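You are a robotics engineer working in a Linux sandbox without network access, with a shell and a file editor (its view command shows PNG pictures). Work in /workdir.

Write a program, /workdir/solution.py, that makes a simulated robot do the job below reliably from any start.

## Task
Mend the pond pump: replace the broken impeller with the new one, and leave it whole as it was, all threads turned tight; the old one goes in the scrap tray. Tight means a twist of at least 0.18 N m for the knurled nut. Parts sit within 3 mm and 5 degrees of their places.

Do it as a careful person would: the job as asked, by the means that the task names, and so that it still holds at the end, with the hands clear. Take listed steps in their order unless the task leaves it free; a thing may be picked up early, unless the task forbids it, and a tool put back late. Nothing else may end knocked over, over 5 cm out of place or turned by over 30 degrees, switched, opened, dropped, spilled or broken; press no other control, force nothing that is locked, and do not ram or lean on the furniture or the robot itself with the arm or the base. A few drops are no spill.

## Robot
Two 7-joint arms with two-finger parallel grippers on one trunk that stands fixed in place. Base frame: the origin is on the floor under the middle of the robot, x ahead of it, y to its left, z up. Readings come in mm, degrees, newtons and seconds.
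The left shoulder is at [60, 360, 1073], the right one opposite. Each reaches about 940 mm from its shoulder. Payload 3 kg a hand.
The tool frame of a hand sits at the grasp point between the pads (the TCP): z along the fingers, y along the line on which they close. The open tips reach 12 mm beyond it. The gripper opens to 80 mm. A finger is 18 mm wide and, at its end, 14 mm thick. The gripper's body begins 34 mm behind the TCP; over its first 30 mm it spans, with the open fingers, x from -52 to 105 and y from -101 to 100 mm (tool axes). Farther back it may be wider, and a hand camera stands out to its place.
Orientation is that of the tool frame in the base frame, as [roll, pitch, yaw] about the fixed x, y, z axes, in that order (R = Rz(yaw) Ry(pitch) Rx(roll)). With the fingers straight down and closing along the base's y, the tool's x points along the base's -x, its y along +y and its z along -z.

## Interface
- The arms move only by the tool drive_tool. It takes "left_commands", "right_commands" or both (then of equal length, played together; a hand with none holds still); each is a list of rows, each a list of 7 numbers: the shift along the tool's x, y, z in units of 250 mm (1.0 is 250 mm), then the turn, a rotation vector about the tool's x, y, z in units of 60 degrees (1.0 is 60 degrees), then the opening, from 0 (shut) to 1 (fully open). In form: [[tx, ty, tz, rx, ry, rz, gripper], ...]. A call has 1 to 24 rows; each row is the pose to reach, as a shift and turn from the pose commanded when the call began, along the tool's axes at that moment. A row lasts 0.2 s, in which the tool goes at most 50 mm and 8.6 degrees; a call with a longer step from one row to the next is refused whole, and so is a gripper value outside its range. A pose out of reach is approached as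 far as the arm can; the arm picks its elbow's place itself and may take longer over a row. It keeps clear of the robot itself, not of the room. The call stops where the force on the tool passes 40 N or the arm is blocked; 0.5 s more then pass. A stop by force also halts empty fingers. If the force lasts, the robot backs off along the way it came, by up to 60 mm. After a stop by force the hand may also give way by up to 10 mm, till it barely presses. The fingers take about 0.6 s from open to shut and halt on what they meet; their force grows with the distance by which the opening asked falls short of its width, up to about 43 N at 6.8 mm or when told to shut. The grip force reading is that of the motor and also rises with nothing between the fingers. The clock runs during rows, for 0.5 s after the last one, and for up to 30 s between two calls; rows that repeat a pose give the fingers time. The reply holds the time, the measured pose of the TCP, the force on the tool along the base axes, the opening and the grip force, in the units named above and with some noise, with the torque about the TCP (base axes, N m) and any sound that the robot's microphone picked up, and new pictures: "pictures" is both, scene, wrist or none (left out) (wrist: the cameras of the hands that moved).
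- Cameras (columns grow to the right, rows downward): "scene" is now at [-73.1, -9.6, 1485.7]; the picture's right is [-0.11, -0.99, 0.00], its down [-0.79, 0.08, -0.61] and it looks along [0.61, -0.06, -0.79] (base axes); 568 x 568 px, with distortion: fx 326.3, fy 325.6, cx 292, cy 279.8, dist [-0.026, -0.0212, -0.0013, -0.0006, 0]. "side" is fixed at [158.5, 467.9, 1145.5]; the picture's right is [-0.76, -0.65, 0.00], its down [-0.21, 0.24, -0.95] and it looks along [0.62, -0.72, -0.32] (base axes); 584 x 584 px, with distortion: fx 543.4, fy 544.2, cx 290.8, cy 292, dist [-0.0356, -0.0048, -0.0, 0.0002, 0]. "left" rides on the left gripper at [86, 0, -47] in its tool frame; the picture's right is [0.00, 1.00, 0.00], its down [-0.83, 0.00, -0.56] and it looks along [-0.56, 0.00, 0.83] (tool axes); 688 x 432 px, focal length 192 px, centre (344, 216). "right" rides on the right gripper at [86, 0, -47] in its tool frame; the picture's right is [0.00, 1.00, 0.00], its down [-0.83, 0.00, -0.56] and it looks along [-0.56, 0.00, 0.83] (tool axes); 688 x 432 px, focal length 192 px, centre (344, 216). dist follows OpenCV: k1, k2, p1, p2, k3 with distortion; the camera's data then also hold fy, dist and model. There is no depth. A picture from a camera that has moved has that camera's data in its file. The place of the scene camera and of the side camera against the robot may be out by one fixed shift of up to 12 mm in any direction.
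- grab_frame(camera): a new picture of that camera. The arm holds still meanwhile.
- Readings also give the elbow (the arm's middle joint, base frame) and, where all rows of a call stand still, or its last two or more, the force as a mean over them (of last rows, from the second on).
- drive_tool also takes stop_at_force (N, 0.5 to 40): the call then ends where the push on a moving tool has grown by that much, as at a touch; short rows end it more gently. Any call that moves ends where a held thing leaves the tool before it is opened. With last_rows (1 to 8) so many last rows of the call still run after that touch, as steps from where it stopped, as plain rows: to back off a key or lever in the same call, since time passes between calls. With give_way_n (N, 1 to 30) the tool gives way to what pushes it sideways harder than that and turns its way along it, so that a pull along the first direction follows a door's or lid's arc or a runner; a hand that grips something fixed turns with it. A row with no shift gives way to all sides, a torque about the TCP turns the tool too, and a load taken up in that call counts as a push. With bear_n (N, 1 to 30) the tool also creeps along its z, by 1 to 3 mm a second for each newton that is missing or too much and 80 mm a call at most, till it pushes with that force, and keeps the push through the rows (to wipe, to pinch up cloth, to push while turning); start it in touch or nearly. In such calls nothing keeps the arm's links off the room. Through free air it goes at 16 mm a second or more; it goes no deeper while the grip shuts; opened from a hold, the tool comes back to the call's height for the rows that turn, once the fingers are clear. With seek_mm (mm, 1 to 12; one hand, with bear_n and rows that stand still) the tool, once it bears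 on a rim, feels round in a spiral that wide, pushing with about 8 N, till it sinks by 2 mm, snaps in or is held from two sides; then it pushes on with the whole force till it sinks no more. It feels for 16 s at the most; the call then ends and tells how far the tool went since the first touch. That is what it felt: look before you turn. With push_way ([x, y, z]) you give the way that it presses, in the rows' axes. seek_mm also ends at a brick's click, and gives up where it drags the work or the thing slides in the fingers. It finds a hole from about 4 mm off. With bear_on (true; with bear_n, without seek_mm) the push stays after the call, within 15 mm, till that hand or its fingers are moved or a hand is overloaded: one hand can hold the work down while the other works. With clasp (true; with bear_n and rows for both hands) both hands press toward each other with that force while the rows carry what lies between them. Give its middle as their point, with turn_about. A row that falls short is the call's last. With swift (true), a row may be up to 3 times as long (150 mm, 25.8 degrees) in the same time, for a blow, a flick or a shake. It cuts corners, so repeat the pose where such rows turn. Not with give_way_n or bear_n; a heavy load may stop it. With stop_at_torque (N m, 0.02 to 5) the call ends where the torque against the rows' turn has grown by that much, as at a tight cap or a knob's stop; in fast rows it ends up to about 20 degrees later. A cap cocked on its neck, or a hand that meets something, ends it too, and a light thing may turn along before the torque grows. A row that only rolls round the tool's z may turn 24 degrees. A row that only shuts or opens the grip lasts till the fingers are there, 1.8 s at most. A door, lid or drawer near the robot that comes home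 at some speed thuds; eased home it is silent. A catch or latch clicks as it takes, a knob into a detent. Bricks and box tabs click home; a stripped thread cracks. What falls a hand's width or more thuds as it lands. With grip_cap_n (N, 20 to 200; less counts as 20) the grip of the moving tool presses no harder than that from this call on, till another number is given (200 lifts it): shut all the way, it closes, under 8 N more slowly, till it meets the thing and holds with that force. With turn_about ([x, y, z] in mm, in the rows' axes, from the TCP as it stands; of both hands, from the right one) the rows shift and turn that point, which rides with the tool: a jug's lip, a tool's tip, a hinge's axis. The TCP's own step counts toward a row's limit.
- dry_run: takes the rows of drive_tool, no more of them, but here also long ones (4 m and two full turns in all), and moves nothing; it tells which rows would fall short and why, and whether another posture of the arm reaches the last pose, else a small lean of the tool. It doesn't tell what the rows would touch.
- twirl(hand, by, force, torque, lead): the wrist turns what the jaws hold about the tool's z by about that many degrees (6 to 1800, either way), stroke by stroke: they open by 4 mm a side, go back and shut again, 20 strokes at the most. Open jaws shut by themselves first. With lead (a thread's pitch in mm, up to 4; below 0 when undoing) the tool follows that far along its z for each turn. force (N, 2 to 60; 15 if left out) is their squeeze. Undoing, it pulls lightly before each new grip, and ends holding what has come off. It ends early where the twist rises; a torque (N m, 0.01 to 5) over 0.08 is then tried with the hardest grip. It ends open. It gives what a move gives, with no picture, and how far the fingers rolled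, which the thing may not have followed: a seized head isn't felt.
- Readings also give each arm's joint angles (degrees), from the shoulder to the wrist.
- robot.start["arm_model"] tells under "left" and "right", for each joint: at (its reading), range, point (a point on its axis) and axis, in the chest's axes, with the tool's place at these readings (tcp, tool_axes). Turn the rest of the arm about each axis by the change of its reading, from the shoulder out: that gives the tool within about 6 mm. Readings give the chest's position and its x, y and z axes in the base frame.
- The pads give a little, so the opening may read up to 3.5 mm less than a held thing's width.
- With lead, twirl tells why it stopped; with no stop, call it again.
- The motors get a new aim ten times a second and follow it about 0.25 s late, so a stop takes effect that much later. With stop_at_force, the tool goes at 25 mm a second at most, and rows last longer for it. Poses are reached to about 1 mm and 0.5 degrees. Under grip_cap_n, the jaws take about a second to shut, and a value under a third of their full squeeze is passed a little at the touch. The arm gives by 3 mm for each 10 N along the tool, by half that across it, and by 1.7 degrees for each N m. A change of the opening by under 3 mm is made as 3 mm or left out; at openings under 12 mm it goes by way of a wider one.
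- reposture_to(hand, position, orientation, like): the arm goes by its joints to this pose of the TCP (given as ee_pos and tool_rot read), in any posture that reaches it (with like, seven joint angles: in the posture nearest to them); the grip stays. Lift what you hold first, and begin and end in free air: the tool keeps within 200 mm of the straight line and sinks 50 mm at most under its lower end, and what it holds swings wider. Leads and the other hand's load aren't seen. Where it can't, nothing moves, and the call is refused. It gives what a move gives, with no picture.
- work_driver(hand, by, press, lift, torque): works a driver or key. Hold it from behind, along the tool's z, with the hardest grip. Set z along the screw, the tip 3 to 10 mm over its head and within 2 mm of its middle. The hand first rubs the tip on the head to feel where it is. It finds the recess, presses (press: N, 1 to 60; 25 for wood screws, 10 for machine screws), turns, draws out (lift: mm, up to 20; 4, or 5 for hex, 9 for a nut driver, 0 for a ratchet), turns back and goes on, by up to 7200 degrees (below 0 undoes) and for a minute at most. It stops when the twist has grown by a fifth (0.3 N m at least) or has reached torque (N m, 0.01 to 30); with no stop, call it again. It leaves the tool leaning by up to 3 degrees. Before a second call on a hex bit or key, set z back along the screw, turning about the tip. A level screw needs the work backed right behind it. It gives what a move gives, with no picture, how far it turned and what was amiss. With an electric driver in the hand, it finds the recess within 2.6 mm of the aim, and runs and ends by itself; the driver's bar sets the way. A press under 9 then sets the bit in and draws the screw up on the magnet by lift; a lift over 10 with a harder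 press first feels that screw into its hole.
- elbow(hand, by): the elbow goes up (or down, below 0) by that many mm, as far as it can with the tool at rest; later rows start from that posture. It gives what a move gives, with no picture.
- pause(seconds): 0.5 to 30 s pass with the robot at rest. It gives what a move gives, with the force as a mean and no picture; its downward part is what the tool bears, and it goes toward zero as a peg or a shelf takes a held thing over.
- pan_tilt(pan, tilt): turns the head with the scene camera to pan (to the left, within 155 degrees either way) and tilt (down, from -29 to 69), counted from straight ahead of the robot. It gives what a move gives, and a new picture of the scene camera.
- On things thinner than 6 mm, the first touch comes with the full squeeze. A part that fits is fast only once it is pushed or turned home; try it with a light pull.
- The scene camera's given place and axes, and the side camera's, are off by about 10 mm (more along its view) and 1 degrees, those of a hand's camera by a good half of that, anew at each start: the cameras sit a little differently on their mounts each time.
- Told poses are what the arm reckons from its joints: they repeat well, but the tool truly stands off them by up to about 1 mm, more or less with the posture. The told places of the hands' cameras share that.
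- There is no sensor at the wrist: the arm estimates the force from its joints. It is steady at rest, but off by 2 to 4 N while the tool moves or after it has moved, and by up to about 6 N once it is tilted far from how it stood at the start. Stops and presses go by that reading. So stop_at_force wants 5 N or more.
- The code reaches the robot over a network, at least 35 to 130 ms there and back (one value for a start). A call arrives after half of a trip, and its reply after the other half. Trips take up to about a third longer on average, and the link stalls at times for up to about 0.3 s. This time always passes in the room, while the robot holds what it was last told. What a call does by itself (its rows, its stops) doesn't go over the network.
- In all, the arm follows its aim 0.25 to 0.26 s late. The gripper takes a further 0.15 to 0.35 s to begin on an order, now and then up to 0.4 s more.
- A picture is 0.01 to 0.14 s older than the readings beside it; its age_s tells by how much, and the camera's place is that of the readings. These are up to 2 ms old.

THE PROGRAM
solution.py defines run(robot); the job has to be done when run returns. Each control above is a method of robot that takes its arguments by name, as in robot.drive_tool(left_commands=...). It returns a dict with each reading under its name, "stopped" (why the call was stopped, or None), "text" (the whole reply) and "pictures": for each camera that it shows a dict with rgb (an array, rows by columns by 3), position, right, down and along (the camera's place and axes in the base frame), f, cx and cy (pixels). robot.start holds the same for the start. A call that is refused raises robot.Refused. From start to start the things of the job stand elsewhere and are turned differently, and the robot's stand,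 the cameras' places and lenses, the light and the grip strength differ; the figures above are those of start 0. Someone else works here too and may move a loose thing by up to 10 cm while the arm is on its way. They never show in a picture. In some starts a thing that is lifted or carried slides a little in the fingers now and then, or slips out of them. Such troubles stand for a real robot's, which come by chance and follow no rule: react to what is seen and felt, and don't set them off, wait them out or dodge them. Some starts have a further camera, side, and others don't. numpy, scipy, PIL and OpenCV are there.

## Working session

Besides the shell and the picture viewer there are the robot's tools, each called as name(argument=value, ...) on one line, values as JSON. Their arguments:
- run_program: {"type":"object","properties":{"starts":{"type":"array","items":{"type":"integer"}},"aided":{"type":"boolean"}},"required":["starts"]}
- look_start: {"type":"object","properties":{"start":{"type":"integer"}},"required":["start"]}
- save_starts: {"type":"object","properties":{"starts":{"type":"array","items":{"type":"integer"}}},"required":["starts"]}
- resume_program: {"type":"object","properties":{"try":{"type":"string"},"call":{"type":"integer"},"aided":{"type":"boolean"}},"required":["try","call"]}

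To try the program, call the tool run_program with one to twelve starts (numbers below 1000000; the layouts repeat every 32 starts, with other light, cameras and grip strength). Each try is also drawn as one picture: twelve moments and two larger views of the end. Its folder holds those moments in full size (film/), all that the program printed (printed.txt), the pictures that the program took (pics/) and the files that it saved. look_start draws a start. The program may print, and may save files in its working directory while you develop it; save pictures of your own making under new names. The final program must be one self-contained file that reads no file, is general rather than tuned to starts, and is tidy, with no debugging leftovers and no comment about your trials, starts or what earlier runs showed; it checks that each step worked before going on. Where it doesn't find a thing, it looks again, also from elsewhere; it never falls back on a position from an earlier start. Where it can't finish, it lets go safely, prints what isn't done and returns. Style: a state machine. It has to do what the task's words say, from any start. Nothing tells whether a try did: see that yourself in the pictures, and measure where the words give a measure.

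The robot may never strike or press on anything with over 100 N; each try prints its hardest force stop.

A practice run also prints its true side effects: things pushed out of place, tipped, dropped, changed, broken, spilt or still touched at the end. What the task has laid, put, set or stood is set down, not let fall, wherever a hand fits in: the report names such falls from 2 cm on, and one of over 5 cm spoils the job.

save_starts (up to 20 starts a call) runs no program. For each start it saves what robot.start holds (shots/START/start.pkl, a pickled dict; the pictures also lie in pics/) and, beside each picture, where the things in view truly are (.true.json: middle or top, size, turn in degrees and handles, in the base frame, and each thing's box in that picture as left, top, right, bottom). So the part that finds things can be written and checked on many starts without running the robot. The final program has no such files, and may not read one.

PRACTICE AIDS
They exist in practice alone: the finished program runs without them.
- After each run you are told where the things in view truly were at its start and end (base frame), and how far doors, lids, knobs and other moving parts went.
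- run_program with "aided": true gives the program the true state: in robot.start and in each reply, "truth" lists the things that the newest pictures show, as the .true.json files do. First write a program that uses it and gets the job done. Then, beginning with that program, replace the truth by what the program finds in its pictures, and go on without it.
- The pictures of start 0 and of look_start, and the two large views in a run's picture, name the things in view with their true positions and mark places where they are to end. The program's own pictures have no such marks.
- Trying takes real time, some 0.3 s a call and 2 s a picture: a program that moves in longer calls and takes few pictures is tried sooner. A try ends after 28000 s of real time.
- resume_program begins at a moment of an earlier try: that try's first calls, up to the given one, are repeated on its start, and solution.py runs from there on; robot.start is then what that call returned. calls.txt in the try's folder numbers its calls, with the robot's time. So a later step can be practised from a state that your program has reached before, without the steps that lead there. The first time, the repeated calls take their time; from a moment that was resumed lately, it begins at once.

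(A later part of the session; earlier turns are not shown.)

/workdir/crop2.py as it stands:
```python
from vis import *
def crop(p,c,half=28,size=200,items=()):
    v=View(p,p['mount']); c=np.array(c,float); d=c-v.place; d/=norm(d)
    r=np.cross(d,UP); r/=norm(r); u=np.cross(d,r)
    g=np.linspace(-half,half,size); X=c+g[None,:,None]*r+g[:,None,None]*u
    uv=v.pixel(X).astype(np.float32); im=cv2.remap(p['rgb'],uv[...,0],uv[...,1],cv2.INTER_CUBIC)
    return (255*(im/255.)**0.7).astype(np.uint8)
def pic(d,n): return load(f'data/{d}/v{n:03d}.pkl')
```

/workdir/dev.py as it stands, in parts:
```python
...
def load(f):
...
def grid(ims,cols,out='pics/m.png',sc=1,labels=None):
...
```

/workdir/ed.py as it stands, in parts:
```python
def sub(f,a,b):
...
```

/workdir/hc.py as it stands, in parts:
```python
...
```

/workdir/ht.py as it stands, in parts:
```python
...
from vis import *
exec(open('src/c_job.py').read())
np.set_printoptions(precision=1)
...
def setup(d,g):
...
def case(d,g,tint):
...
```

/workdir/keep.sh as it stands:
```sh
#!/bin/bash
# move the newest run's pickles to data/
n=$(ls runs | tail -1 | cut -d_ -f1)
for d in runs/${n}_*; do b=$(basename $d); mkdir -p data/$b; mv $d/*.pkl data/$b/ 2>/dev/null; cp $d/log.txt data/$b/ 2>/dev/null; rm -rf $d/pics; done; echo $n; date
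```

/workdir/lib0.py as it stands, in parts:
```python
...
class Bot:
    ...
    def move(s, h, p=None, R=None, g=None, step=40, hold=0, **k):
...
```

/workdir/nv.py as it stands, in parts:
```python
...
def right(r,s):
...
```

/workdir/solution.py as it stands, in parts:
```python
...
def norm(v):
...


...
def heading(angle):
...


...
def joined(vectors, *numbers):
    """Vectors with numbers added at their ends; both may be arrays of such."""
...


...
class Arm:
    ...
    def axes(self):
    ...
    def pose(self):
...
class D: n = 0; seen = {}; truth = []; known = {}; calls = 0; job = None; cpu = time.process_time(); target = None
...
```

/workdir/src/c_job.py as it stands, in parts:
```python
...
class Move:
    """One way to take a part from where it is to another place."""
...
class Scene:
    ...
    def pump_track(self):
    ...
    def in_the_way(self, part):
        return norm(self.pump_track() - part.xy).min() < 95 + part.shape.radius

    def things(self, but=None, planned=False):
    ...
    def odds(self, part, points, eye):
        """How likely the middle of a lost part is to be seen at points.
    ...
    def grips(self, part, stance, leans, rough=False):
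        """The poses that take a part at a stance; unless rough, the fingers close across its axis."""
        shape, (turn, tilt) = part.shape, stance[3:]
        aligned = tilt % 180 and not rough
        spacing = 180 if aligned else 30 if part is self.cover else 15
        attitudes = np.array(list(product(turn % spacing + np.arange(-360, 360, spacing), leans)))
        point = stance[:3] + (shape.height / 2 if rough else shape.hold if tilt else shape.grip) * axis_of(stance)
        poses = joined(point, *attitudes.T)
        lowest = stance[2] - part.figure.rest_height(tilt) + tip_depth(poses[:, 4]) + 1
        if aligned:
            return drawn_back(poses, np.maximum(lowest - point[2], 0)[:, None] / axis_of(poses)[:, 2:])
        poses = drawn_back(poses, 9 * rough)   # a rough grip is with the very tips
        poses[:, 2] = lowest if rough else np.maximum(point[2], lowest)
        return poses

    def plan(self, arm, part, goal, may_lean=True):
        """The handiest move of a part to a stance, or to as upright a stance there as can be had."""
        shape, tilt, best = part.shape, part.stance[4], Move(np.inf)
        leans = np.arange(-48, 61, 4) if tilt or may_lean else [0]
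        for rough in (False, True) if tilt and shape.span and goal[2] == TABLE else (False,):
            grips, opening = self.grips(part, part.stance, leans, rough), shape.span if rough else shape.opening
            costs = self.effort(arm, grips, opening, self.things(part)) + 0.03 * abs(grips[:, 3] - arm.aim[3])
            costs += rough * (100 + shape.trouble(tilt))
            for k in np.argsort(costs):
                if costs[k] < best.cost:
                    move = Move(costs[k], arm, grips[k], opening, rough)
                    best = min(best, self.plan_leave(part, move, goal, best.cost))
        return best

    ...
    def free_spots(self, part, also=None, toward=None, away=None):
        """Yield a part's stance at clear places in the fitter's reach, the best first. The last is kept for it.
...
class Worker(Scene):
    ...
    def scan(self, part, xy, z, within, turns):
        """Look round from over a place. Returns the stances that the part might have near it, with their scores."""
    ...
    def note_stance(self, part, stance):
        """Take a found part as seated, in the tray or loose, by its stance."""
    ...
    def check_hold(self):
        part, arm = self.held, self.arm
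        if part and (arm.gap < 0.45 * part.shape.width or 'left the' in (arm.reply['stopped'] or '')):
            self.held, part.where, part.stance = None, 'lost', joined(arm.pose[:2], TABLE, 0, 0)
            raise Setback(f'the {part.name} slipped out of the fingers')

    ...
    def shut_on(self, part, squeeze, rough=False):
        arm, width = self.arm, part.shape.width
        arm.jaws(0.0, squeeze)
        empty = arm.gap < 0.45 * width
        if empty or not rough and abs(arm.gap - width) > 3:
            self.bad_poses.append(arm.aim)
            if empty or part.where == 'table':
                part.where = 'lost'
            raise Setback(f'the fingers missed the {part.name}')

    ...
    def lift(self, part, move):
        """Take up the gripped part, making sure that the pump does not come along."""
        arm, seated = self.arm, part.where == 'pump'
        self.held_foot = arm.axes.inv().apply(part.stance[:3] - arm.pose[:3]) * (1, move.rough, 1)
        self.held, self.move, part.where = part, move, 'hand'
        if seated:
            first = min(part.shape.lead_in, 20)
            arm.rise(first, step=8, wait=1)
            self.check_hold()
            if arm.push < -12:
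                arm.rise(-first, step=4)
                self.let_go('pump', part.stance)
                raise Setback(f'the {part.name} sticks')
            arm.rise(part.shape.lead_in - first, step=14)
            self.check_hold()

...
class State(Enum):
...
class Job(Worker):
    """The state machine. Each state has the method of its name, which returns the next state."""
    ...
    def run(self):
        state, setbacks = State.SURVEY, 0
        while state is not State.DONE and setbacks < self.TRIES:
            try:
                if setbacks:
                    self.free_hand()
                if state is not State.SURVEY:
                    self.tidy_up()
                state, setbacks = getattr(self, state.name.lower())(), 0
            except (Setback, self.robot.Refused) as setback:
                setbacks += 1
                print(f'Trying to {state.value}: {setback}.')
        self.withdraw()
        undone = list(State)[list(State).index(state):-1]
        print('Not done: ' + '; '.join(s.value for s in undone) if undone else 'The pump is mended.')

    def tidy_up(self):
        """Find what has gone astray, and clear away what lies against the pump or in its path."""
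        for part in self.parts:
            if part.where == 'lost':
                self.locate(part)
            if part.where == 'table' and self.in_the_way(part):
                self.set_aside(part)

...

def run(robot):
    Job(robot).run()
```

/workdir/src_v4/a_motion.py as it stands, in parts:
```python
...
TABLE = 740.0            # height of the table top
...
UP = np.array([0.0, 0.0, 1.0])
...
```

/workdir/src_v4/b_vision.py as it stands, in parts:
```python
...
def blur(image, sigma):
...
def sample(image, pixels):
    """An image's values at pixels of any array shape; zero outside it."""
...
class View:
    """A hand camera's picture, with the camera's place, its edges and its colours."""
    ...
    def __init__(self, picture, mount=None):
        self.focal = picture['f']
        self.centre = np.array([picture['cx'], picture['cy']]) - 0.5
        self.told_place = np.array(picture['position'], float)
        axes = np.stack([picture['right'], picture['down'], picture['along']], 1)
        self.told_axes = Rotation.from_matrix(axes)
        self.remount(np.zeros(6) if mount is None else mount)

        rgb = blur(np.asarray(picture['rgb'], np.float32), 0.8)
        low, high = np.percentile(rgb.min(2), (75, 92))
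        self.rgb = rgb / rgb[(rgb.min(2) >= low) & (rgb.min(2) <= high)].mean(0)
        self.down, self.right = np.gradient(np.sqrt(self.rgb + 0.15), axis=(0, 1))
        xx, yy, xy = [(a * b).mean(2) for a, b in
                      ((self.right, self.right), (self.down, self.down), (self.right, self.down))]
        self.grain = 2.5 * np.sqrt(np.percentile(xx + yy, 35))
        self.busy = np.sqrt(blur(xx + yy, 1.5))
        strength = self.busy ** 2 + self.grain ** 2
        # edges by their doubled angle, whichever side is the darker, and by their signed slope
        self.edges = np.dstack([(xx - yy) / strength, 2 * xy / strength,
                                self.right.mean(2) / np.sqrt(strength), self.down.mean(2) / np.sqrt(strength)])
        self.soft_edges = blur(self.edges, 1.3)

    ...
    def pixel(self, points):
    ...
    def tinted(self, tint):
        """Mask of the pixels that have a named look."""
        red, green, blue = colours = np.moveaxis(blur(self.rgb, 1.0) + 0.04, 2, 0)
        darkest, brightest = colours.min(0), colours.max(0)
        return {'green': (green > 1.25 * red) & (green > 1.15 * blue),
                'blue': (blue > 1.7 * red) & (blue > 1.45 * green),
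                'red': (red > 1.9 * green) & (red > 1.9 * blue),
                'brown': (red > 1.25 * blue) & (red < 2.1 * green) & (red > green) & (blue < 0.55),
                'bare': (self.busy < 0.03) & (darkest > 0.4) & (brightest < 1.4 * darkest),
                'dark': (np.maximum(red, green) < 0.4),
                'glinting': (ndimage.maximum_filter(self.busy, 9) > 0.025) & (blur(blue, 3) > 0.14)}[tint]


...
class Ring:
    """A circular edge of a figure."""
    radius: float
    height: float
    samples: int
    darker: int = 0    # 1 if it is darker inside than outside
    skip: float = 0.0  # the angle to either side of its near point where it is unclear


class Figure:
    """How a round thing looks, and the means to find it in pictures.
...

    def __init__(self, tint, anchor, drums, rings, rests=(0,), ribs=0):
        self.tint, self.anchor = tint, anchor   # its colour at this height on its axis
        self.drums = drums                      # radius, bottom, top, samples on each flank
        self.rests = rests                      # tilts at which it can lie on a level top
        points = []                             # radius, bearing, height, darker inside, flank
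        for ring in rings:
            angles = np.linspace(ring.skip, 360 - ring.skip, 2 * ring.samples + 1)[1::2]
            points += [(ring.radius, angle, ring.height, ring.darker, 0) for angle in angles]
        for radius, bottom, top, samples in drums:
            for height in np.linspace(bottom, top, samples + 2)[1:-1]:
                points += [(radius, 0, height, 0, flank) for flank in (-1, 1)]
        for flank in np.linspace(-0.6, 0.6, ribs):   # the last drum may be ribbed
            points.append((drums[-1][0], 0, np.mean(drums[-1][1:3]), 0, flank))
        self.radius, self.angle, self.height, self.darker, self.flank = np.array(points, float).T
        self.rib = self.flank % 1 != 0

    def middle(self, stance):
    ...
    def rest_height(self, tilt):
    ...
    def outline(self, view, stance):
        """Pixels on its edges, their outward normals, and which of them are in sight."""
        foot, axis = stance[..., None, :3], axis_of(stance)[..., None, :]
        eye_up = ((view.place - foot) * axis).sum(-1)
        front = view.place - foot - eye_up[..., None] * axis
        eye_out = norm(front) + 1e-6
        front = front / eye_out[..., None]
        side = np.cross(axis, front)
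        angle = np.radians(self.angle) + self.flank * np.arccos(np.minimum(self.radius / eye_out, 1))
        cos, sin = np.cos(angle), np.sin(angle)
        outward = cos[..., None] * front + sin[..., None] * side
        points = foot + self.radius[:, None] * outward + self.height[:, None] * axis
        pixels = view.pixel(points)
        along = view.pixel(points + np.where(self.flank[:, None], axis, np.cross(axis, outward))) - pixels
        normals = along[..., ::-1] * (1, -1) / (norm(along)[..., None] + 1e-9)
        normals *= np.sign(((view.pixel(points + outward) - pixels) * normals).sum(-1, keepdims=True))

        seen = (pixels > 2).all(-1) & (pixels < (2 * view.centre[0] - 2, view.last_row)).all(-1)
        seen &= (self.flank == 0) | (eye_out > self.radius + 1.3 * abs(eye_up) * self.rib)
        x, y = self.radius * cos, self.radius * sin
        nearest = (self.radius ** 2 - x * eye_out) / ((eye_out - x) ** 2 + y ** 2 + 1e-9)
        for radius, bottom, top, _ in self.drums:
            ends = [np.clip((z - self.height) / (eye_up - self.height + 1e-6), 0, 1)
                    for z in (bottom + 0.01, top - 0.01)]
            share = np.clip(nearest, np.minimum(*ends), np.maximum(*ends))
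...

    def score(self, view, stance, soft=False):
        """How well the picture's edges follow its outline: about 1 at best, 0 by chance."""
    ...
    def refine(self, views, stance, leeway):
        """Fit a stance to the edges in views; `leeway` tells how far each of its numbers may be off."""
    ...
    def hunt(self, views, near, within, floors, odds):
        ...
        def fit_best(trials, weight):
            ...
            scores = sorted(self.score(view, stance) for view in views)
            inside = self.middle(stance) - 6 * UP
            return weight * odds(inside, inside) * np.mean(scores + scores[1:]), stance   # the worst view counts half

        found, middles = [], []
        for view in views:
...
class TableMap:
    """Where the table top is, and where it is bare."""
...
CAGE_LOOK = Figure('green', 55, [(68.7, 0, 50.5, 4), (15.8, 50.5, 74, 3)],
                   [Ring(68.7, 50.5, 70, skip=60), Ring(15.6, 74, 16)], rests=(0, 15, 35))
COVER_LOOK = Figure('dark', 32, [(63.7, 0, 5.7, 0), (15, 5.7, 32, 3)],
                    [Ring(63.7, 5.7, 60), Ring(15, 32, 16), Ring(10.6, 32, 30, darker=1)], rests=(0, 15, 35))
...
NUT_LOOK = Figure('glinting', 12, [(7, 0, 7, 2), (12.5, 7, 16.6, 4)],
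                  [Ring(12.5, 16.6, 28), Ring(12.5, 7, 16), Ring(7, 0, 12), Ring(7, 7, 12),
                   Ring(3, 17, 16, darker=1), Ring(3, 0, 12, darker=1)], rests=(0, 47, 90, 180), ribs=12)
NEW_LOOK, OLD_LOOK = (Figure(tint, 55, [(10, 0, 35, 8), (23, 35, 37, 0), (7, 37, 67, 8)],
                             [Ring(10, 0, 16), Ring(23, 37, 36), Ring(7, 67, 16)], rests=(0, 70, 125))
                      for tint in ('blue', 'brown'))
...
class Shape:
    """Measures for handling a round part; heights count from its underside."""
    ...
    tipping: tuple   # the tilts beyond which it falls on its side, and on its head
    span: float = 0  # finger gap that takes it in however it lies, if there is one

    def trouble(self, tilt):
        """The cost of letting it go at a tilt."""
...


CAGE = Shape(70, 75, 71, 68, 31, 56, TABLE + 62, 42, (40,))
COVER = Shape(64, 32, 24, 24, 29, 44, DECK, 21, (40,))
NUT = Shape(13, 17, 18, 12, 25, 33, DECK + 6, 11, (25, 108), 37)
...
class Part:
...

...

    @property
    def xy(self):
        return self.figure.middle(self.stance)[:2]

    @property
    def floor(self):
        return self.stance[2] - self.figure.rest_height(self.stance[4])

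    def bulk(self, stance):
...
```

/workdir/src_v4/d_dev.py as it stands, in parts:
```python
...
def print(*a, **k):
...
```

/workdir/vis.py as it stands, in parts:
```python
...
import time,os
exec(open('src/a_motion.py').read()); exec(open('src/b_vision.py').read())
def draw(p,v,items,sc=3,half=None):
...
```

View /workdir/pics/m.png

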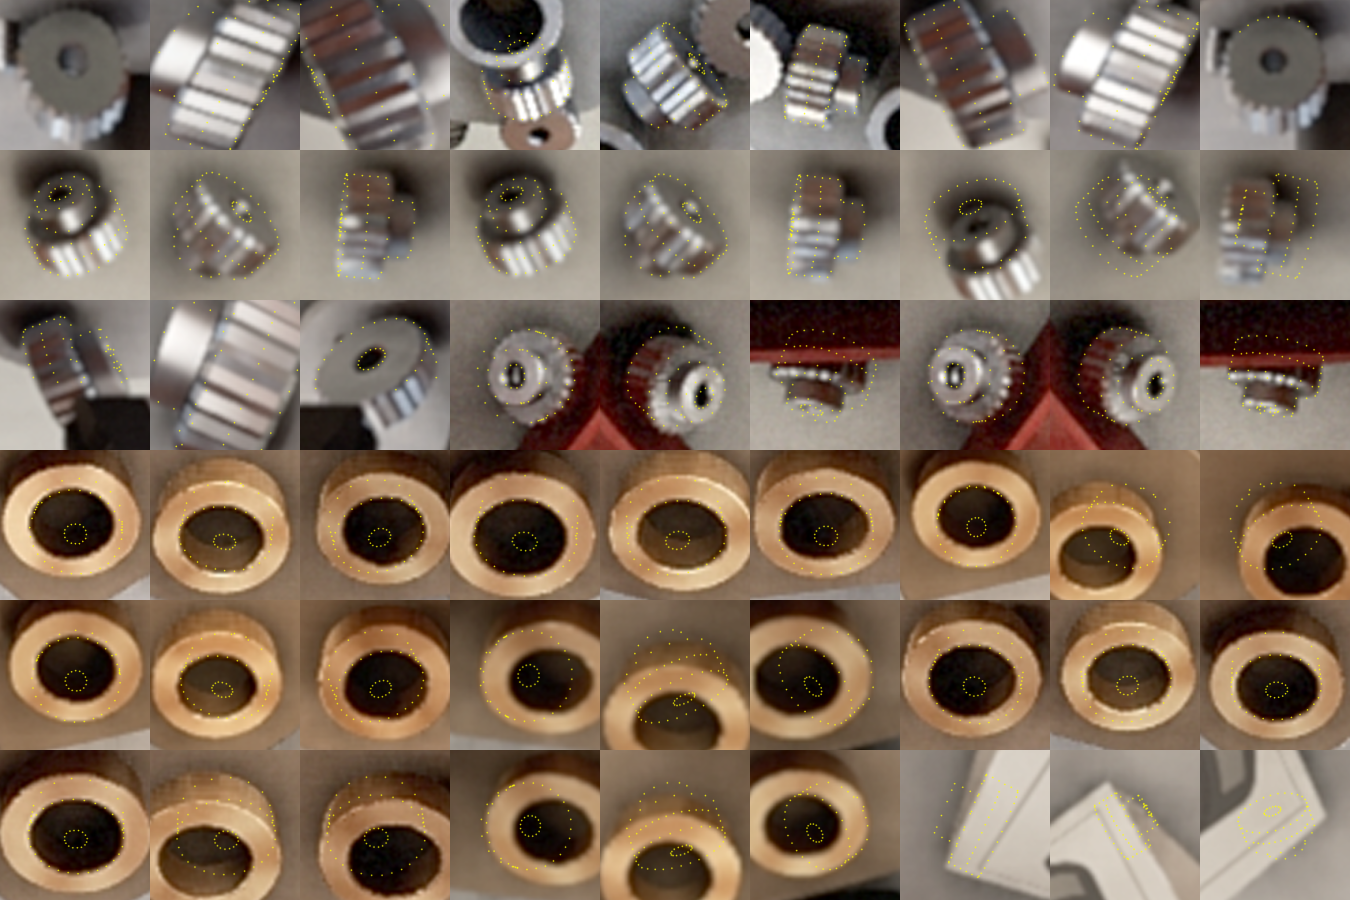

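```bash
cd /workdir && python3 - <<'E'
from ed import *
f='src/b_vision.py'
sub(f,"""        self.down, self.right = np.gradient(np.sqrt(self.rgb + 0.15), axis=(0, 1))
""","""        shades = np.sqrt(self.rgb + 0.15)
        crisp = 1.3 * shades - 0.9 * blur(shades, 3)   # soft shadows are no edges
        self.down, self.right = np.gradient(crisp, axis=(0, 1))
""")
sub(f,"""        x, y = self.radius * cos, self.radius * sin
""","""        seen &= (self.darker == 0) | (abs(eye_up - self.height) > 0.5 * eye_out)
        x, y = self.radius * cos, self.radius * sin
""")
sub(f,"""            inside = self.middle(stance) - 6 * UP
            return weight * odds(inside, inside) * np.mean(scores + scores[1:]), stance   # the worst view counts half
""","""            inside = self.middle(stance) - 6 * UP
            weight *= odds(inside, inside) * (1 if stance[2] - self.rest_height(stance[4]) > TABLE - 3 else 0.7)
            return weight * np.mean(scores + scores[1:]), stance   # the worst view counts half
""")
sub(f,"darker: int = 0    # 1 if it is darker inside than outside","darker: int = 0    # 1 for a hole, which is darker inside than outside")
E
cat st.py | head -50; cat ct.py | head -40
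cat > /tmp/sel.py <<'E'
import pickle,numpy as np
from collections import Counter
R=pickle.load(open('data/nutcands.pkl','rb')); cnt=Counter(); C=[]
for r in R:
    key=(r['d'],str(np.round(np.array(r['T']['centre'])/6)) if r['T'] else None); cnt[key]+=1
    if cnt[key]<=(4 if r['T'] else 12): C.append((r['d'],r['g'][0]))
open('/tmp/sel.txt','w').write(repr(C))
E
python3 /tmp/sel.py; (OMP_NUM_THREADS=1 python3 ht.py "(d,g[0]) in $(cat /tmp/sel.txt)" > /tmp/h_new.txt 2>&1 &) ; sleep 560
```

```text
"""re-run stored sightings"""
import re,glob
from ht import *
def cases():
    for d in sorted(glob.glob('data/02[0-9]_start*')):
        n=None
        for l in open(d+'/log.txt'):
            m=re.match(r' +pic (\d+)',l)
            if m: n=int(m.group(1))
            if '= sight' in l: yield d,n,np.array(l.split('[')[1].strip(']\n ').split(),float)
def one(d,n,old):
    p=load(f'{d}/v{n:03d}.pkl'); j=Job(R); st=p['state']
    for q,v in zip(j.parts,st['parts']): vars(q).update(v)
    vars(j).update(st['job']); part=min(j.parts,key=lambda q:norm(q.stance[:3]-old[:3])+5*abs(q.stance[2]-old[2])); S=[]
    sc=Figure.score
    def score(f,v,s,soft=False):
        o=sc(f,v,s,soft)
        if s.ndim==1: S.append(float(o))
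        return o
    Figure.score=score; j.look_at_pump=lambda:None; key=(part.name,part.where,int(part.stance[4]>0)+int(part.stance[4]==180))
    try: j.sight(part,View(p,p['mount']))
    except Setback: pass
    Figure.score=sc
    return key,max(S,default=0),norm(part.stance[:2]-old[:2]),d,n
if __name__=='__main__':
    from multiprocessing import Pool
    cv2.setNumThreads(1); np.set_printoptions(precision=2)
    with Pool(2) as pool: Rr=pool.starmap(one,list(cases()),4)
    for k in sorted({r[0] for r in Rr}):
        X=[r for r in Rr if r[0]==k]; print(k,len(X),'low',np.sort([r[1] for r in X])[:4],'shift',np.sort([r[2] for r in X])[-5:],min(X,key=lambda r:r[1])[3:])
"""re-run stored calibrations, optionally with a further made-up camera offset"""
import sys,glob,re
from ht import *
np.set_printoptions(precision=2)
def cases():
    for d in sorted(glob.glob('data/02[0-9]_start*')):
        g=[];last=''
        for l in open(d+'/log.txt'):
            if re.match(r'\d+ \d+s',l): last=l
            m=re.match(r' +pic (\d+)',l)
            if m and '.calibrate.look_round' in last: g.append(int(m.group(1)))
            if len(g)==5 and ('= calibrate' in l or l.startswith('!!')):
                yield d,g,(eval(re.search(r'\[.*?\]',l).group(0)) if '= cal' in l else None); g=[]
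                if l.startswith('!!'): break
def one(d,g,old,want):
    P=[load(f'{d}/v{n:03d}.pkl') for n in g]; st=P[0]['state']; j=Job(R)
    for q,v in zip(j.parts,st['parts']): vars(q).update(v)
    vars(j).update(st['job']); j.arm=j.arms[P[0]['cam']=='right']
    extra=np.zeros(3) if want is None or old is None else np.array(want)-old[:3]
    for p in P: p['position']=p['position']-np.stack([p['right'],p['down'],p['along']],1)@extra
    if g[0]<10: j.pump=j.pump-(np.stack([P[0]['right'],P[0]['down'],P[0]['along']],1)@extra)[:2]
    V=[View(p) for p in P]; j.look_round=lambda xy,z,t:[V.pop(0) for _ in t]; t0=time.time()
    try: j.calibrate(20 if g[0]<10 else 1)
    except Setback as e: return f'{d} {g[0]} {want} BAD {e}'
    if old is None: return f'{d} {g[0]} NEW {j.arm.mount} {j.pump}'
    e=j.arm.mount-old-np.r_[extra,0,0,0]
    return f'{d} {g[0]} {want} {e} {time.time()-t0:.0f}s '+('BAD' if abs(e[:3]).max()>0.6 or abs(e[3:]).max()>0.25 else '')
if __name__=='__main__':
    from multiprocessing import Pool
    cv2.setNumThreads(1)
    W=eval(sys.argv[1])
    with Pool(2) as pool:
        for r in pool.starmap(one,[(*c,W[k%len(W)]) for k,c in enumerate(cases())],1): print(' '.join(r.split()))
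```

```bash
cd /workdir && for i in $(seq 57); do [ -s /tmp/h_new.txt ] && break; sleep 10; done; sleep 2; python3 hc.py /tmp/h_new.txt; grep 't90 next' /tmp/h_new.txt
```

```text
== /tmp/h_new.txt 139
020_start39 104x3 glint 7s 0.24 [ 710.4 -233.2 752.5] t88 | err 21.8 t134 next 0.22 BAD [728.0, -246.0, 754.0]
020_start53 21x3 glint 15s 0.48 [716.7 237.8 829.3] t89 | err 0.8 t90 next 0.42 BAD [716.0, 238.0, 829.0]
024_start151 25x3 glint 16s 0.28 [769.3 279. 751.2] t46 | err 99.4 t90 next 0.21 BAD [784.0, 219.0, 829.0]
024_start151 28x3 glint 23s 0.49 [784.5 218.3 829.8] t88 | err 1.2 t90 next 0.37 BAD [784.0, 219.0, 829.0]
024_start151 36x3 glint 22s 0.50 [784. 218.7 829.9] t88 | err 1.0 t90 next 0.37 BAD [784.0, 219.0, 829.0]
024_start151 106x3 glint 13s 0.25 [778. 276.1 751.2] t45 | err 96.7 t90 next 0.22 BAD [784.0, 219.0, 829.0]
024_start151 109x3 glint 15s 0.37 [774.1 273.1 748.8] t49 | err 97.2 t90 next 0.32 BAD [784.0, 219.0, 829.0]
true [0.55 0.55 0.56 0.58 0.58 0.59 0.6  0.6  0.6  0.61 0.61 0.62] 0.875
no truth [0.21 0.23 0.25 0.27 0.29 0.29 0.31 0.32 0.32 0.33 0.34 0.34 0.34 0.35 0.36 0.37 0.38 0.44 0.44 0.44 0.46 0.47]
tilt err [3 4 4 4 4 5 5 7 7 7]
020_start53 21x3 glint 15s 0.48 [716.7 237.8 829.3] t89 | err 0.8 t90 next 0.42 BAD [716.0, 238.0, 829.0]
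024_start130 60x3 glint 7s 0.59 [809. 415.5 754.4] t87 | err 1.5 t90 next 0.00
024_start130 65x3 glint 7s 0.56 [809.2 415.8 753.9] t86 | err 1.2 t90 next 0.00
024_start130 70x3 glint 7s 0.58 [809.1 415.8 753.7] t85 | err 1.1 t90 next 0.00
024_start130 75x3 glint 7s 0.63 [808.7 415. 754.7] t88 | err 1.8 t90 next 0.00
024_start151 25x3 glint 16s 0.28 [769.3 279. 751.2] t46 | err 99.4 t90 next 0.21 BAD [784.0, 219.0, 829.0]
024_start151 28x3 glint 23s 0.49 [784.5 218.3 829.8] t88 | err 1.2 t90 next 0.37 BAD [784.0, 219.0, 829.0]
024_start151 36x3 glint 22s 0.50 [784. 218.7 829.9] t88 | err 1.0 t90 next 0.37 BAD [784.0, 219.0, 829.0]
024_start151 46x3 glint 24s 0.55 [784.2 218.9 829.5] t93 | err 0.5 t90 next 0.32
024_start151 51x3 glint 18s 0.60 [784.3 218.7 829.6] t91 | err 0.7 t90 next 0.41
024_start151 106x3 glint 13s 0.25 [778. 276.1 751.2] t45 | err 96.7 t90 next 0.22 BAD [784.0, 219.0, 829.0]
024_start151 109x3 glint 15s 0.37 [774.1 273.1 748.8] t49 | err 97.2 t90 next 0.32 BAD [784.0, 219.0, 829.0]
024_start151 166x3 glint 6s 0.60 [541. 686.6 753.4] t90 | err 0.6 t90 next 0.00
024_start151 206x3 glint 7s 0.74 [568.7 347.6 753.5] t91 | err 0.7 t90 next 0.00
```

```bash
cd /workdir && cat > /tmp/a.py <<'E'
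import sys; sys.path.insert(0,'.')
from nv import *
f=NUT_LOOK; T=[];F=[]
for r in C:
    S=[(c,s) for c,s in r['F']+r['true'] if s[2]-f.rest_height(s[4])>TABLE-3]
    a=[e for e in S if right(r,e[1])]
    if not a and (r['T'] or not S): continue
    c,s=max(a or S,key=lambda e:e[0]); o=[]
    for n in r['g']:
        p=load(f"{r['d']}/v{n:03d}.pkl"); v=View(p,p['mount']); col=sample(blur(v.rgb,3.2)+0.04,v.pixel(f.middle(s))); o.append((col[0]/(col[2]+1e-6),col[2]))
    (T if a else F).append((c,np.array(o),r['d'][5:],r['g'][0]))
for lim in (1.4,1.6,1.8):
  for name,X in (('T',T),('F',F)):
    k=np.array([((o[:,0]<lim)&(o[:,1]>0.14)).sum() for c,o,*_ in X]); print(lim,name,np.bincount(k,minlength=4),[(round(float(x[0]),2),int(kk)) for x,kk in zip(X,k) if (kk<3 if name=='T' else x[0]>0.36)])
E
python3 /tmp/a.py
```

```text
1.4 T [ 0  4 54 46] [(0.93, 2), (0.93, 2), (0.91, 2), (0.61, 2), (0.55, 2), (0.68, 2), (0.77, 2), (0.85, 2), (0.86, 2), (0.85, 2), (0.92, 2), (0.9, 2), (0.81, 2), (0.9, 2), (0.96, 2), (0.97, 2), (0.82, 2), (0.96, 2), (0.89, 2), (0.73, 2), (0.98, 2), (0.73, 2), (0.89, 2), (0.85, 2), (0.93, 2), (0.84, 2), (0.98, 2), (0.89, 1), (0.97, 2), (0.96, 2), (0.95, 2), (0.77, 2), (0.97, 2), (0.98, 2), (0.92, 2), (0.88, 2), (0.89, 2), (0.92, 2), (0.91, 2), (0.7, 1), (0.98, 2), (1.0, 2), (0.93, 2), (0.92, 2), (0.89, 2), (0.89, 2), (0.84, 2), (0.77, 2), (0.42, 2), (0.9, 2), (0.88, 1), (0.9, 2), (0.99, 2), (0.89, 2), (0.9, 1), (0.89, 2), (0.86, 2), (0.91, 2)]
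1.4 F [10  1  6 13] [(0.46, 0), (0.47, 0), (0.44, 0), (0.48, 0), (0.38, 3), (0.43, 0), (0.48, 0), (0.4, 0), (0.4, 3), (0.44, 0)]
1.6 T [ 0  0 32 72] [(0.61, 2), (0.68, 2), (0.77, 2), (0.85, 2), (0.86, 2), (0.85, 2), (0.9, 2), (0.81, 2), (0.89, 2), (0.73, 2), (0.89, 2), (0.85, 2), (0.84, 2), (0.89, 2), (0.95, 2), (0.97, 2), (0.92, 2), (0.88, 2), (0.89, 2), (0.92, 2), (0.91, 2), (0.7, 2), (1.0, 2), (0.93, 2), (0.89, 2), (0.77, 2), (0.9, 2), (0.88, 2), (0.9, 2), (0.89, 2), (0.86, 2), (0.91, 2)]
1.6 F [10  1  6 13] [(0.46, 0), (0.47, 0), (0.44, 0), (0.48, 0), (0.38, 3), (0.43, 0), (0.48, 0), (0.4, 0), (0.4, 3), (0.44, 0)]
1.8 T [ 0  0 17 87] [(0.77, 2), (0.85, 2), (0.86, 2), (0.85, 2), (0.9, 2), (0.89, 2), (0.73, 2), (0.89, 2), (0.85, 2), (0.84, 2), (0.97, 2), (0.89, 2), (0.91, 2), (0.7, 2), (0.9, 2), (0.89, 2), (0.91, 2)]
1.8 F [ 9  2  6 13] [(0.46, 0), (0.47, 0), (0.44, 0), (0.48, 0), (0.38, 3), (0.43, 1), (0.48, 0), (0.4, 0), (0.4, 3), (0.44, 0)]
```

```bash
cd /workdir && python3 - <<'E'
from ed import *
f='src/b_vision.py'
sub(f,"""                'dark': (np.maximum(red, green) < 0.4),
""","""                'dark': (np.maximum(red, green) < 0.4),
                'grey': (blur(red - 1.6 * blue, 3) < 0) & (blur(blue, 3) > 0.14),
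""")
sub(f,"""    def __init__(self, tint, anchor, drums, rings, rests=(0,), ribs=0):
        self.tint, self.anchor = tint, anchor   # its colour at this height on its axis
""","""    def __init__(self, tint, anchor, drums, rings, rests=(0,), ribs=0, colour=None):
        self.tint, self.anchor = tint, anchor   # its look at this height on its axis
        self.colour = colour or tint            # its look there from a side where it mirrors nothing
""")
sub(f,"""            inside = self.middle(stance) - 6 * UP
            weight *= odds(inside, inside) * (1 if stance[2] - self.rest_height(stance[4]) > TABLE - 3 else 0.7)
            return weight * np.mean(scores + scores[1:]), stance   # the worst view counts half

        found, middles = [], []
""","""            coloured = any(sample(masks[view], view.pixel(self.middle(stance))) for view in views)
            if not coloured or stance[2] - self.rest_height(stance[4]) < TABLE - 3:
                weight *= 0.7
            inside = self.middle(stance) - 6 * UP
            return weight * odds(inside, inside) * np.mean(scores + scores[1:]), stance   # the worst view counts half

        masks = {view: view.tinted(self.colour).astype(np.float32) for view in views}
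        found, middles = [], []
""")
sub(f,"""                   Ring(3, 17, 16, darker=1), Ring(3, 0, 12, darker=1)], rests=(0, 47, 90, 180), ribs=12)
""","""                   Ring(3, 17, 16, darker=1), Ring(3, 0, 12, darker=1)],
                  rests=(0, 47, 90, 180), ribs=12, colour='grey')
""")
E
(OMP_NUM_THREADS=1 python3 ht.py "len(g)==3 and ('021_start84' not in d or g[0]%3==0)" > /tmp/h_all.txt 2>&1 &) ; sleep 5; python3 - <<'E'
from crop2 import *
import pickle
# look at the cage's geometry from the upside-down views
P=[pic('024_start131',n) for n in (21,23,24,25)]; V=[View(p,p['mount']) for p in P]
f=Figure('green',55,[(68.7,0,50.5,4)],[Ring(68.7,0,70),Ring(68.7,50.5,70)])
s=np.array([786.1,-266.6,820.3,0,180.]); s=f.refine(V,s,(2,2,2,180,3)); print(s,[f.score(v,s) for v in V])
g=Figure('green',55,[],[Ring(65,0,70),Ring(65,47,70)])
ims=[cv2.resize(draw(p,v,[(f,s),(g,s)],sc=3),(450,450)) for p,v in zip(P,V)]
grid(ims[:3],3)
E
```

```text
[ 785.57 -265.02  820.83  111.52  180.89] [np.float64(0.8489163902325181), np.float64(0.9406140943437159), np.float64(0.8283573395854212), np.float64(0.9246518815510831)]
```

View /workdir/pics/m.png

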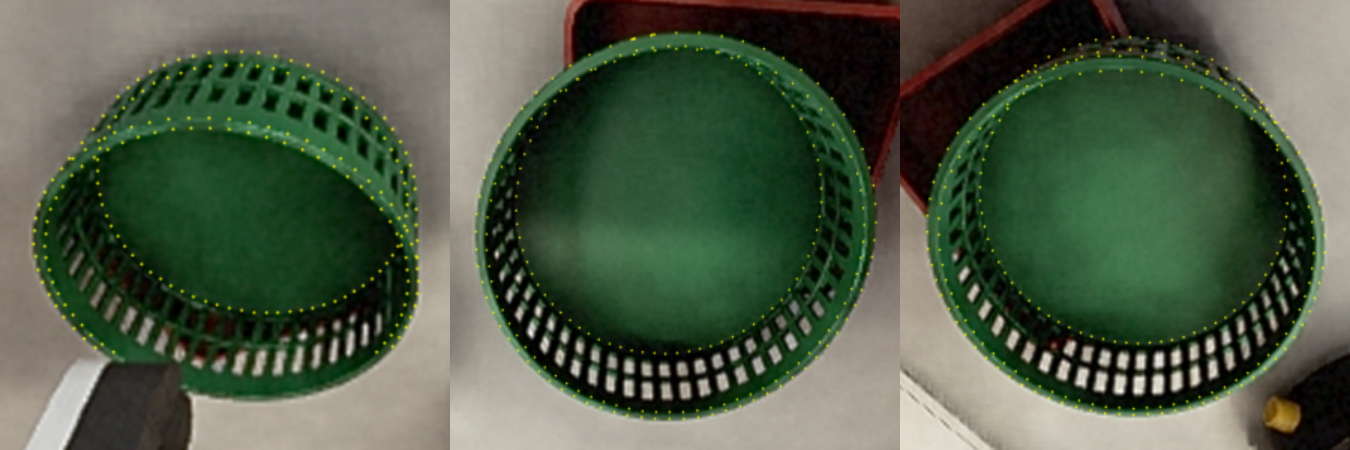

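```bash
cd /workdir && python3 - <<'E'
from ed import *
f='src/b_vision.py'
sub(f,"""                   [Ring(68.7, 50.5, 70, skip=60), Ring(15.6, 74, 16)], rests=(0, 15, 35))
""","""                   [Ring(68.7, 50.5, 70, skip=60), Ring(15.6, 74, 16), Ring(68.5, 0, 40), Ring(65, 0, 20)],
                   rests=(0, 15, 35, 90, 156, 180))
""")
sub(f,"""    span: float = 0  # finger gap that takes it in however it lies, if there is one
""","""    span: float = 0  # finger gap that takes it in however it lies, if there is one
    aside: float = 0  # distance of the grip from its axis
""")
sub(f,"""CAGE = Shape(70, 75, 71, 68, 31, 56, TABLE + 62, 42, (40,))
""","""CAGE = Shape(70, 75, 71, 68, 31, 56, TABLE + 62, 42, (40, 115))
CAGE_RIM = replace(CAGE, hold=4, width=2, opening=30, aside=67)   # for taking it when it lies on its head
""")
sub(f,"""    @property
    def xy(self):
        return self.figure.middle(self.stance)[:2]
""","""    @property
    def handle(self):
        return CAGE_RIM if self.shape is CAGE and self.stance[4] > CAGE.tipping[1] else self.shape

    @property
    def xy(self):
        return self.figure.middle(self.stance)[:2]
""")
f='src/c_job.py'
sub(f,"""        return norm(self.pump_track() - part.xy).min() < 95 + part.shape.radius
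""","""        on_tray = part is not self.old and norm(self.tray - part.xy) < 50 + part.shape.radius
        return on_tray or norm(self.pump_track() - part.xy).min() < 95 + part.shape.radius
""")
sub(f,"""        shape, (turn, tilt) = part.shape, stance[3:]
        aligned""","""        shape, (turn, tilt) = part.handle if stance[4] else part.shape, stance[3:]
        aligned""")
sub(f,"""        poses = joined(point, *attitudes.T)
""","""        poses = np.vstack([joined(point + aside * joined(heading(attitudes[:, 0] + 90), 0), *attitudes.T)
                           for aside in {shape.aside, -shape.aside}])
""")
sub(f,"shape, tilt, best = part.shape, part.stance[4], Move(np.inf)","shape, tilt, best = part.handle, part.stance[4], Move(np.inf)")
sub(f,"arm.gap < 0.45 * part.shape.width or","arm.gap < 0.45 * part.handle.width or")
sub(f,"arm, width = self.arm, part.shape.width","arm, width = self.arm, part.handle.width")
sub(f,"""        arm, seated = self.arm, part.where == 'pump'
        self.held_foot = arm.axes.inv().apply(part.stance[:3] - arm.pose[:3]) * (1, move.rough, 1)
""","""        arm, seated, centred = self.arm, part.where == 'pump', not (move.rough or part.handle.aside)
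        self.held_foot = arm.axes.inv().apply(part.stance[:3] - arm.pose[:3]) * (1, not centred, 1)
""")
sub(f,"clear away what lies against the pump or in its path.","clear away what lies on the tray, against the pump or in its path.")
E
cat > mkres.py <<'E'
"""build a dev solution that resumes from a stored picture's state: mkres.py dir pic STATE [last state] [extra code]"""
import sys,pickle,base64,zlib,glob,numpy as np
d,n,state=sys.argv[1],int(sys.argv[2]),sys.argv[3]; stop=sys.argv[4]; extra=sys.argv[5] if len(sys.argv)>5 else 'pass'
st=pickle.load(open(f'data/{d}/v{n:03d}.pkl','rb'))['state']; tb=pickle.load(open(f'data/{d}/table.pkl','rb'))
blob=base64.b64encode(zlib.compress(pickle.dumps((st,{k:v.astype(np.float16) for k,v in tb.items()})))).decode()
src=''.join(open(f).read() for f in sorted(glob.glob('src/[a-d]_*.py')))
src=src.replace("state, setbacks = State.SURVEY, 0",f"state, setbacks = State.{state}, 0").replace("while state is not State.DONE and",f"while state is not State.{stop} and")
src+=f'''
def run(robot):
    import base64,zlib
    st,tb=pickle.loads(zlib.decompress(base64.b64decode("{blob}")))
    j=D.job=Job(robot)
    for q,v in zip(j.parts,st['parts']): vars(q).update(v)
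    for a,v in zip(j.arms,st['arms']): vars(a).update(v)
    vars(j).update(st['job']); j.table=TableMap.__new__(TableMap); vars(j.table).update({{k:v.astype(float) for k,v in tb.items()}})
    j.fitter,j.arm=j.arms[st['fitter']],j.arms[st['arm']]; j.tight=[j.parts[k] for k in st['tight']]
    try:
        exec({extra!r},globals(),dict(j=j)); j.run()
    except Exception: print(traceback.format_exc())
'''
open('solution.py','w').write(src)
E
cat > /tmp/a.py <<'E'
import sys; sys.path.insert(0,'.')
from ht import *
print(case('data/024_start131',[21,22],'green'))
j,P,V=setup('data/024_start131',[23,24,25]); t=time.time()
F=j.scan(j.cage,np.array([786,-265.]),800,60,()); print(F[:4],time.time()-t)
j.note_stance(j.cage,F[0][1]); print(j.cage.stance,j.cage.where,j.in_the_way(j.cage)); j.fitter=j.arms[1]
for goal,_ in zip(j.free_spots(j.cage,j.fitter),range(5)):
    m=j.plan(j.fitter,j.cage,goal); print(goal,round(m.cost),m.grip,m.leave,m.stance)
E
python3 /tmp/a.py
```

```text
024_start131 21x2 green 101s 0.58 [ 785.2 -264.7  783.8] t180 | err 1.2 t180 next 0.47
[(np.float64(0.8148683897369932), array([ 785.6, -265. ,  821.5,    0. ,  180. ])), (np.float64(0.8143890227544809), array([ 785.6, -265. ,  821.5,    0. ,  180. ])), (np.float64(0.8140536983387152), array([ 785.6, -265. ,  821.5,    0. ,  180. ])), (np.float64(0.7769029454795702), array([ 785.6, -265. ,  821.5,  192.8,  179.9]))] 87.12078833580017
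[ 785.6 -265.   821.5    0.   180. ] table True
[ 762. -532.  740.    0.    0.] 748 [ 720.9 -247.7  817.5   75.   -48. ] [ 705.5 -483.9  806.6   75.    60. ] [ 771.2 -497.6  805.3  255.    72. ]
[ 818. -508.  740.    0.    0.] 764 [ 718.6 -265.   817.5   90.    60. ] [ 751.  -541.   808.4   90.   -40. ] [ 818.  -544.9  807.7   90.    80. ]
[ 698. -540.  740.    0.    0.] 748 [ 720.9 -247.7  817.5   75.   -48. ] [ 641.5 -491.9  806.6   75.    60. ] [ 707.2 -505.6  805.3  255.    72. ]
[ 634. -532.  740.    0.    0.] 748 [ 727.6 -298.5  817.5  -60.   -48. ] [ 591.9 -593.1  806.6  -60.    60. ] [ 651.8 -562.9  805.3  120.    72. ]
[ 794. -588.  740.    0.    0.] 764 [ 718.6 -265.   817.5   90.    60. ] [ 727.  -621.   808.4   90.   -40. ] [ 794.  -624.9  807.7   90.    80. ]
```

```bash
cd /workdir && python3 mkres.py 024_start131 21 CAGE_OFF NUTS_OFF "j.arm.take_stock(); j.tidy_up(); j.cage_on(); j.TRIES=0" && sed -n 35,39p runs/024_start131/calls.txt | cut -c1-120
```

```text
35 110.2 s drive_tool
36 112.1 s drive_tool
37 114.5 s drive_tool
38 116.9 s drive_tool
39 136.3 s drive_tool
```

resume_program(try="024_start131", call=37, aided=true)

```text
start 131: the program ran to its end; ended at 190 s after 6 calls; force stops 0; side effects: none; picture: runs/025_start131/film.png
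truly, at the start (base frame, mm): pump housing middle [772.0, -51.0, 783.0], turned -60.0 degrees; new impeller middle [845.0, 107.0, 774.0], turned -157.0 degrees; pump cover middle [756.0, -52.0, 826.0], turned -60.0 degrees; knurled nut middle [781.0, -8.0, 824.0], turned -60.0 degrees; knurled nut middle [705.0, -52.0, 824.0], turned -60.0 degrees; strainer cage middle [756.0, -52.0, 840.0], turned -60.0 degrees; scrap tray top [807.0, -290.0, 744.0], turned -100.0 degrees; scrap tray middle [807.0, -290.0, 755.0], turned -100.0 degrees
truly, at the end (base frame, mm): pump housing middle [772.0, -51.0, 783.0], turned -60.0 degrees; new impeller middle [845.0, 107.0, 774.0], turned -157.0 degrees; pump cover middle [756.0, -52.0, 826.0], turned -60.0 degrees; knurled nut middle [781.0, -96.0, 824.0], turned -60.0 degrees; knurled nut middle [781.0, -8.0, 824.0], turned -60.0 degrees; knurled nut middle [705.0, -52.0, 824.0], turned -60.0 degrees; strainer cage middle [786.0, -265.0, 783.0], turned 73.0 degrees; scrap tray top [808.0, -291.0, 744.0], turned -100.0 degrees; scrap tray middle [808.0, -291.0, 755.0], turned -100.0 degrees; leaflet middle [1076.0, -71.0, 873.0], turned -94.0 degrees
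Traceback (most recent call last):
  File "solution.py", line 1740, in run
    exec('j.arm.take_stock(); j.tidy_up(); j.cage_on(); j.TRIES=0',globals(),dict(j=j)); j.run()
    ~~~~^^^^^^^^^^^^^^^^^^^^^^^^^^^^^^^^^^^^^^^^^^^^^^^^^^^^^^^^^^^^^^^^^^^^^^^^^^^^^^^
  File "<string>", line 1, in <module>
  File "solution.py", line 1488, in tidy_up
    self.set_aside(part)
    ~~~~~~~~~~~~~~^^^^^^
  File "solution.py", line 1289, in set_aside
    self.put(self.pick(part, goal))
             ~~~~~~~~~^^^^^^^^^^^^
  File "solution.py", line 1244, in pick
    move = self.reach_round(part, lambda: self.plan_move(part, goal, may_lean))
  File "solution.py", line 1198, in reach_round
    self.sight(part, self.look(drawn_back(move.grip, 45)))
    ~~~~~~~~~~^^^^^^^^^^^^^^^^^^^^^^^^^^^^^^^^^^^^^^^^^^^^
  File "solution.py", line 1705, in wrapper
    out = f(s, *a, **k); v = show(s, a, out)
  File "solution.py", line 1131, in sight
    raise Setback(f'the {part.name} is not where it was')
<run_path>.Setback: the strainer cage is not where it was
```

```bash
cd /workdir && ./keep.sh; cut -c1-200 data/025_start131/log.txt | head -24; python3 - <<'E'
from crop2 import *
p=pic('025_start131',6); v=View(p,p['mount']); s=np.array([785.6,-265,821.5,0,180.]); print(CAGE_LOOK.score(v,s), CAGE_LOOK.outline(v,s)[2].sum())
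grid([draw(p,v,[(CAGE_LOOK,s)],sc=1.5,half=0)],1)
E
```

```text
025
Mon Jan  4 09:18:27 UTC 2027
1 116s r <module>.tidy_up.locate.scan.look_round.look.travel [ 756.9 -160.7  940.   -34.1    0.2] F [-1.4  0.7 -0.7] T 0.03 g 79.7
     pic 1 pump housing [772, -51, 783] y-60 t0; new impeller [845, 107, 774] y-157 t0; pump cover [756, -52, 826] y-60 t0; knurled nut [781, -96, 824] y-60 t0; knurled nut [781, -8, 824] y-60 t0; knu
2 118s r <module>.tidy_up.locate.scan.look_round.look.travel [ 757.3 -160.5  940.3   65.9    0.3] F [0.2 1.5 0. ] T -0.04 g 79.7
     pic 2 
     = find  green 0.69[ 808.4 -297.1  808.7  125.6   90. ] 0.59[ 778.  -254.5  808.7  304.2   90. ] 0.50[ 786.8 -272.5  814.     0.   180. ]
     = find  green 0.69[ 797.5 -270.   757.8  135.    15. ] 0.64[ 796.9 -266.9  757.8   31.7   15. ] 0.58[ 803.6 -272.3  779.4  159.6   35. ]
     = hunt  green 0.59[ 785.6 -265.2  823.   154.5  178.1] 0.57[ 785.2 -264.9  821.6    0.   180. ] 0.51[ 793.9 -267.   760.9   30.9   12.4]
3 151s r <module>.tidy_up.locate.examine.scan.look_round.look.travel [ 784.3 -264.4  891.   172.6   -0.3] F [-0.6  1.3 -0.2] T -0.16 g 79.7 cpu 63.5
     pic 3 
4 154s r <module>.tidy_up.locate.examine.scan.look_round.look.travel [ 784.5 -264.5  891.2   52.8    0.2] F [-0.3  1.5 -0.7] T -0.14 g 79.7
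     pic 4 
5 156s r <module>.tidy_up.locate.examine.scan.look_round.look.travel [ 784.  -264.1  891.1  -67.2    0.2] F [-0.8  1.9  0.2] T 0.06 g 79.7
     pic 5 
     = find  green 0.62[ 761.6 -259.   757.8  147.5   15. ] 0.58[ 759.8 -269.5  757.8  215.8   15. ] 0.53[ 771.6 -260.5  757.8   60.9   15. ]
     = find  green 0.62[ 802.6 -249.9  757.8   33.3   15. ] 0.58[ 796.1 -242.4  757.8   75.6   15. ] 0.53[ 794.5 -245.9  779.4  240.9   35. ]
     = find  green 0.56[ 802.2 -286.1  757.8  335.6   15. ] 0.55[ 792.  -290.6  757.8  266.4   15. ] 0.53[ 797.1 -282.5  779.4  120.5   35. ]
     = hunt  green 0.75[ 785.4 -265.   821.5    0.   180. ] 0.75[ 785.4 -265.   821.5    0.   180. ] 0.75[ 785.4 -265.   821.4    0.   180. ]
     = examine strainer cage True table [ 785.4 -265.   821.5    0.   180. ]
     = locate strainer cage table [ 785.4 -265.   821.5    0.   180. ]
     = plan_move strainer cage cost 750 grip [ 720.7 -247.7  817.5   75.   -48. ] leave [ 705.5 -483.9  806.6   75.    60. ] stance [ 771.2 -497.6  805.3  255.    72. ]
6 190s r <module>.tidy_up.set_aside.pick.reach_round.look.travel [ 711.5 -279.8  848.4   75.   -47.8] F [ 0.7  2.3 -1. ] T 0.18 g 30.2 elbow [ 305.1 -475.  1256.2] cpu 75.9
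     pic 6 
     = find  green 0.27[ 804.1 -255.3  821.5    0.   180. ] 0.24[ 790.5 -250.4  821.5    0.   180. ] 0.24[ 788.2 -260.4  821.5    0.   180. ]
!! Traceback (most recent call last):
0.21147685960686566 24
```

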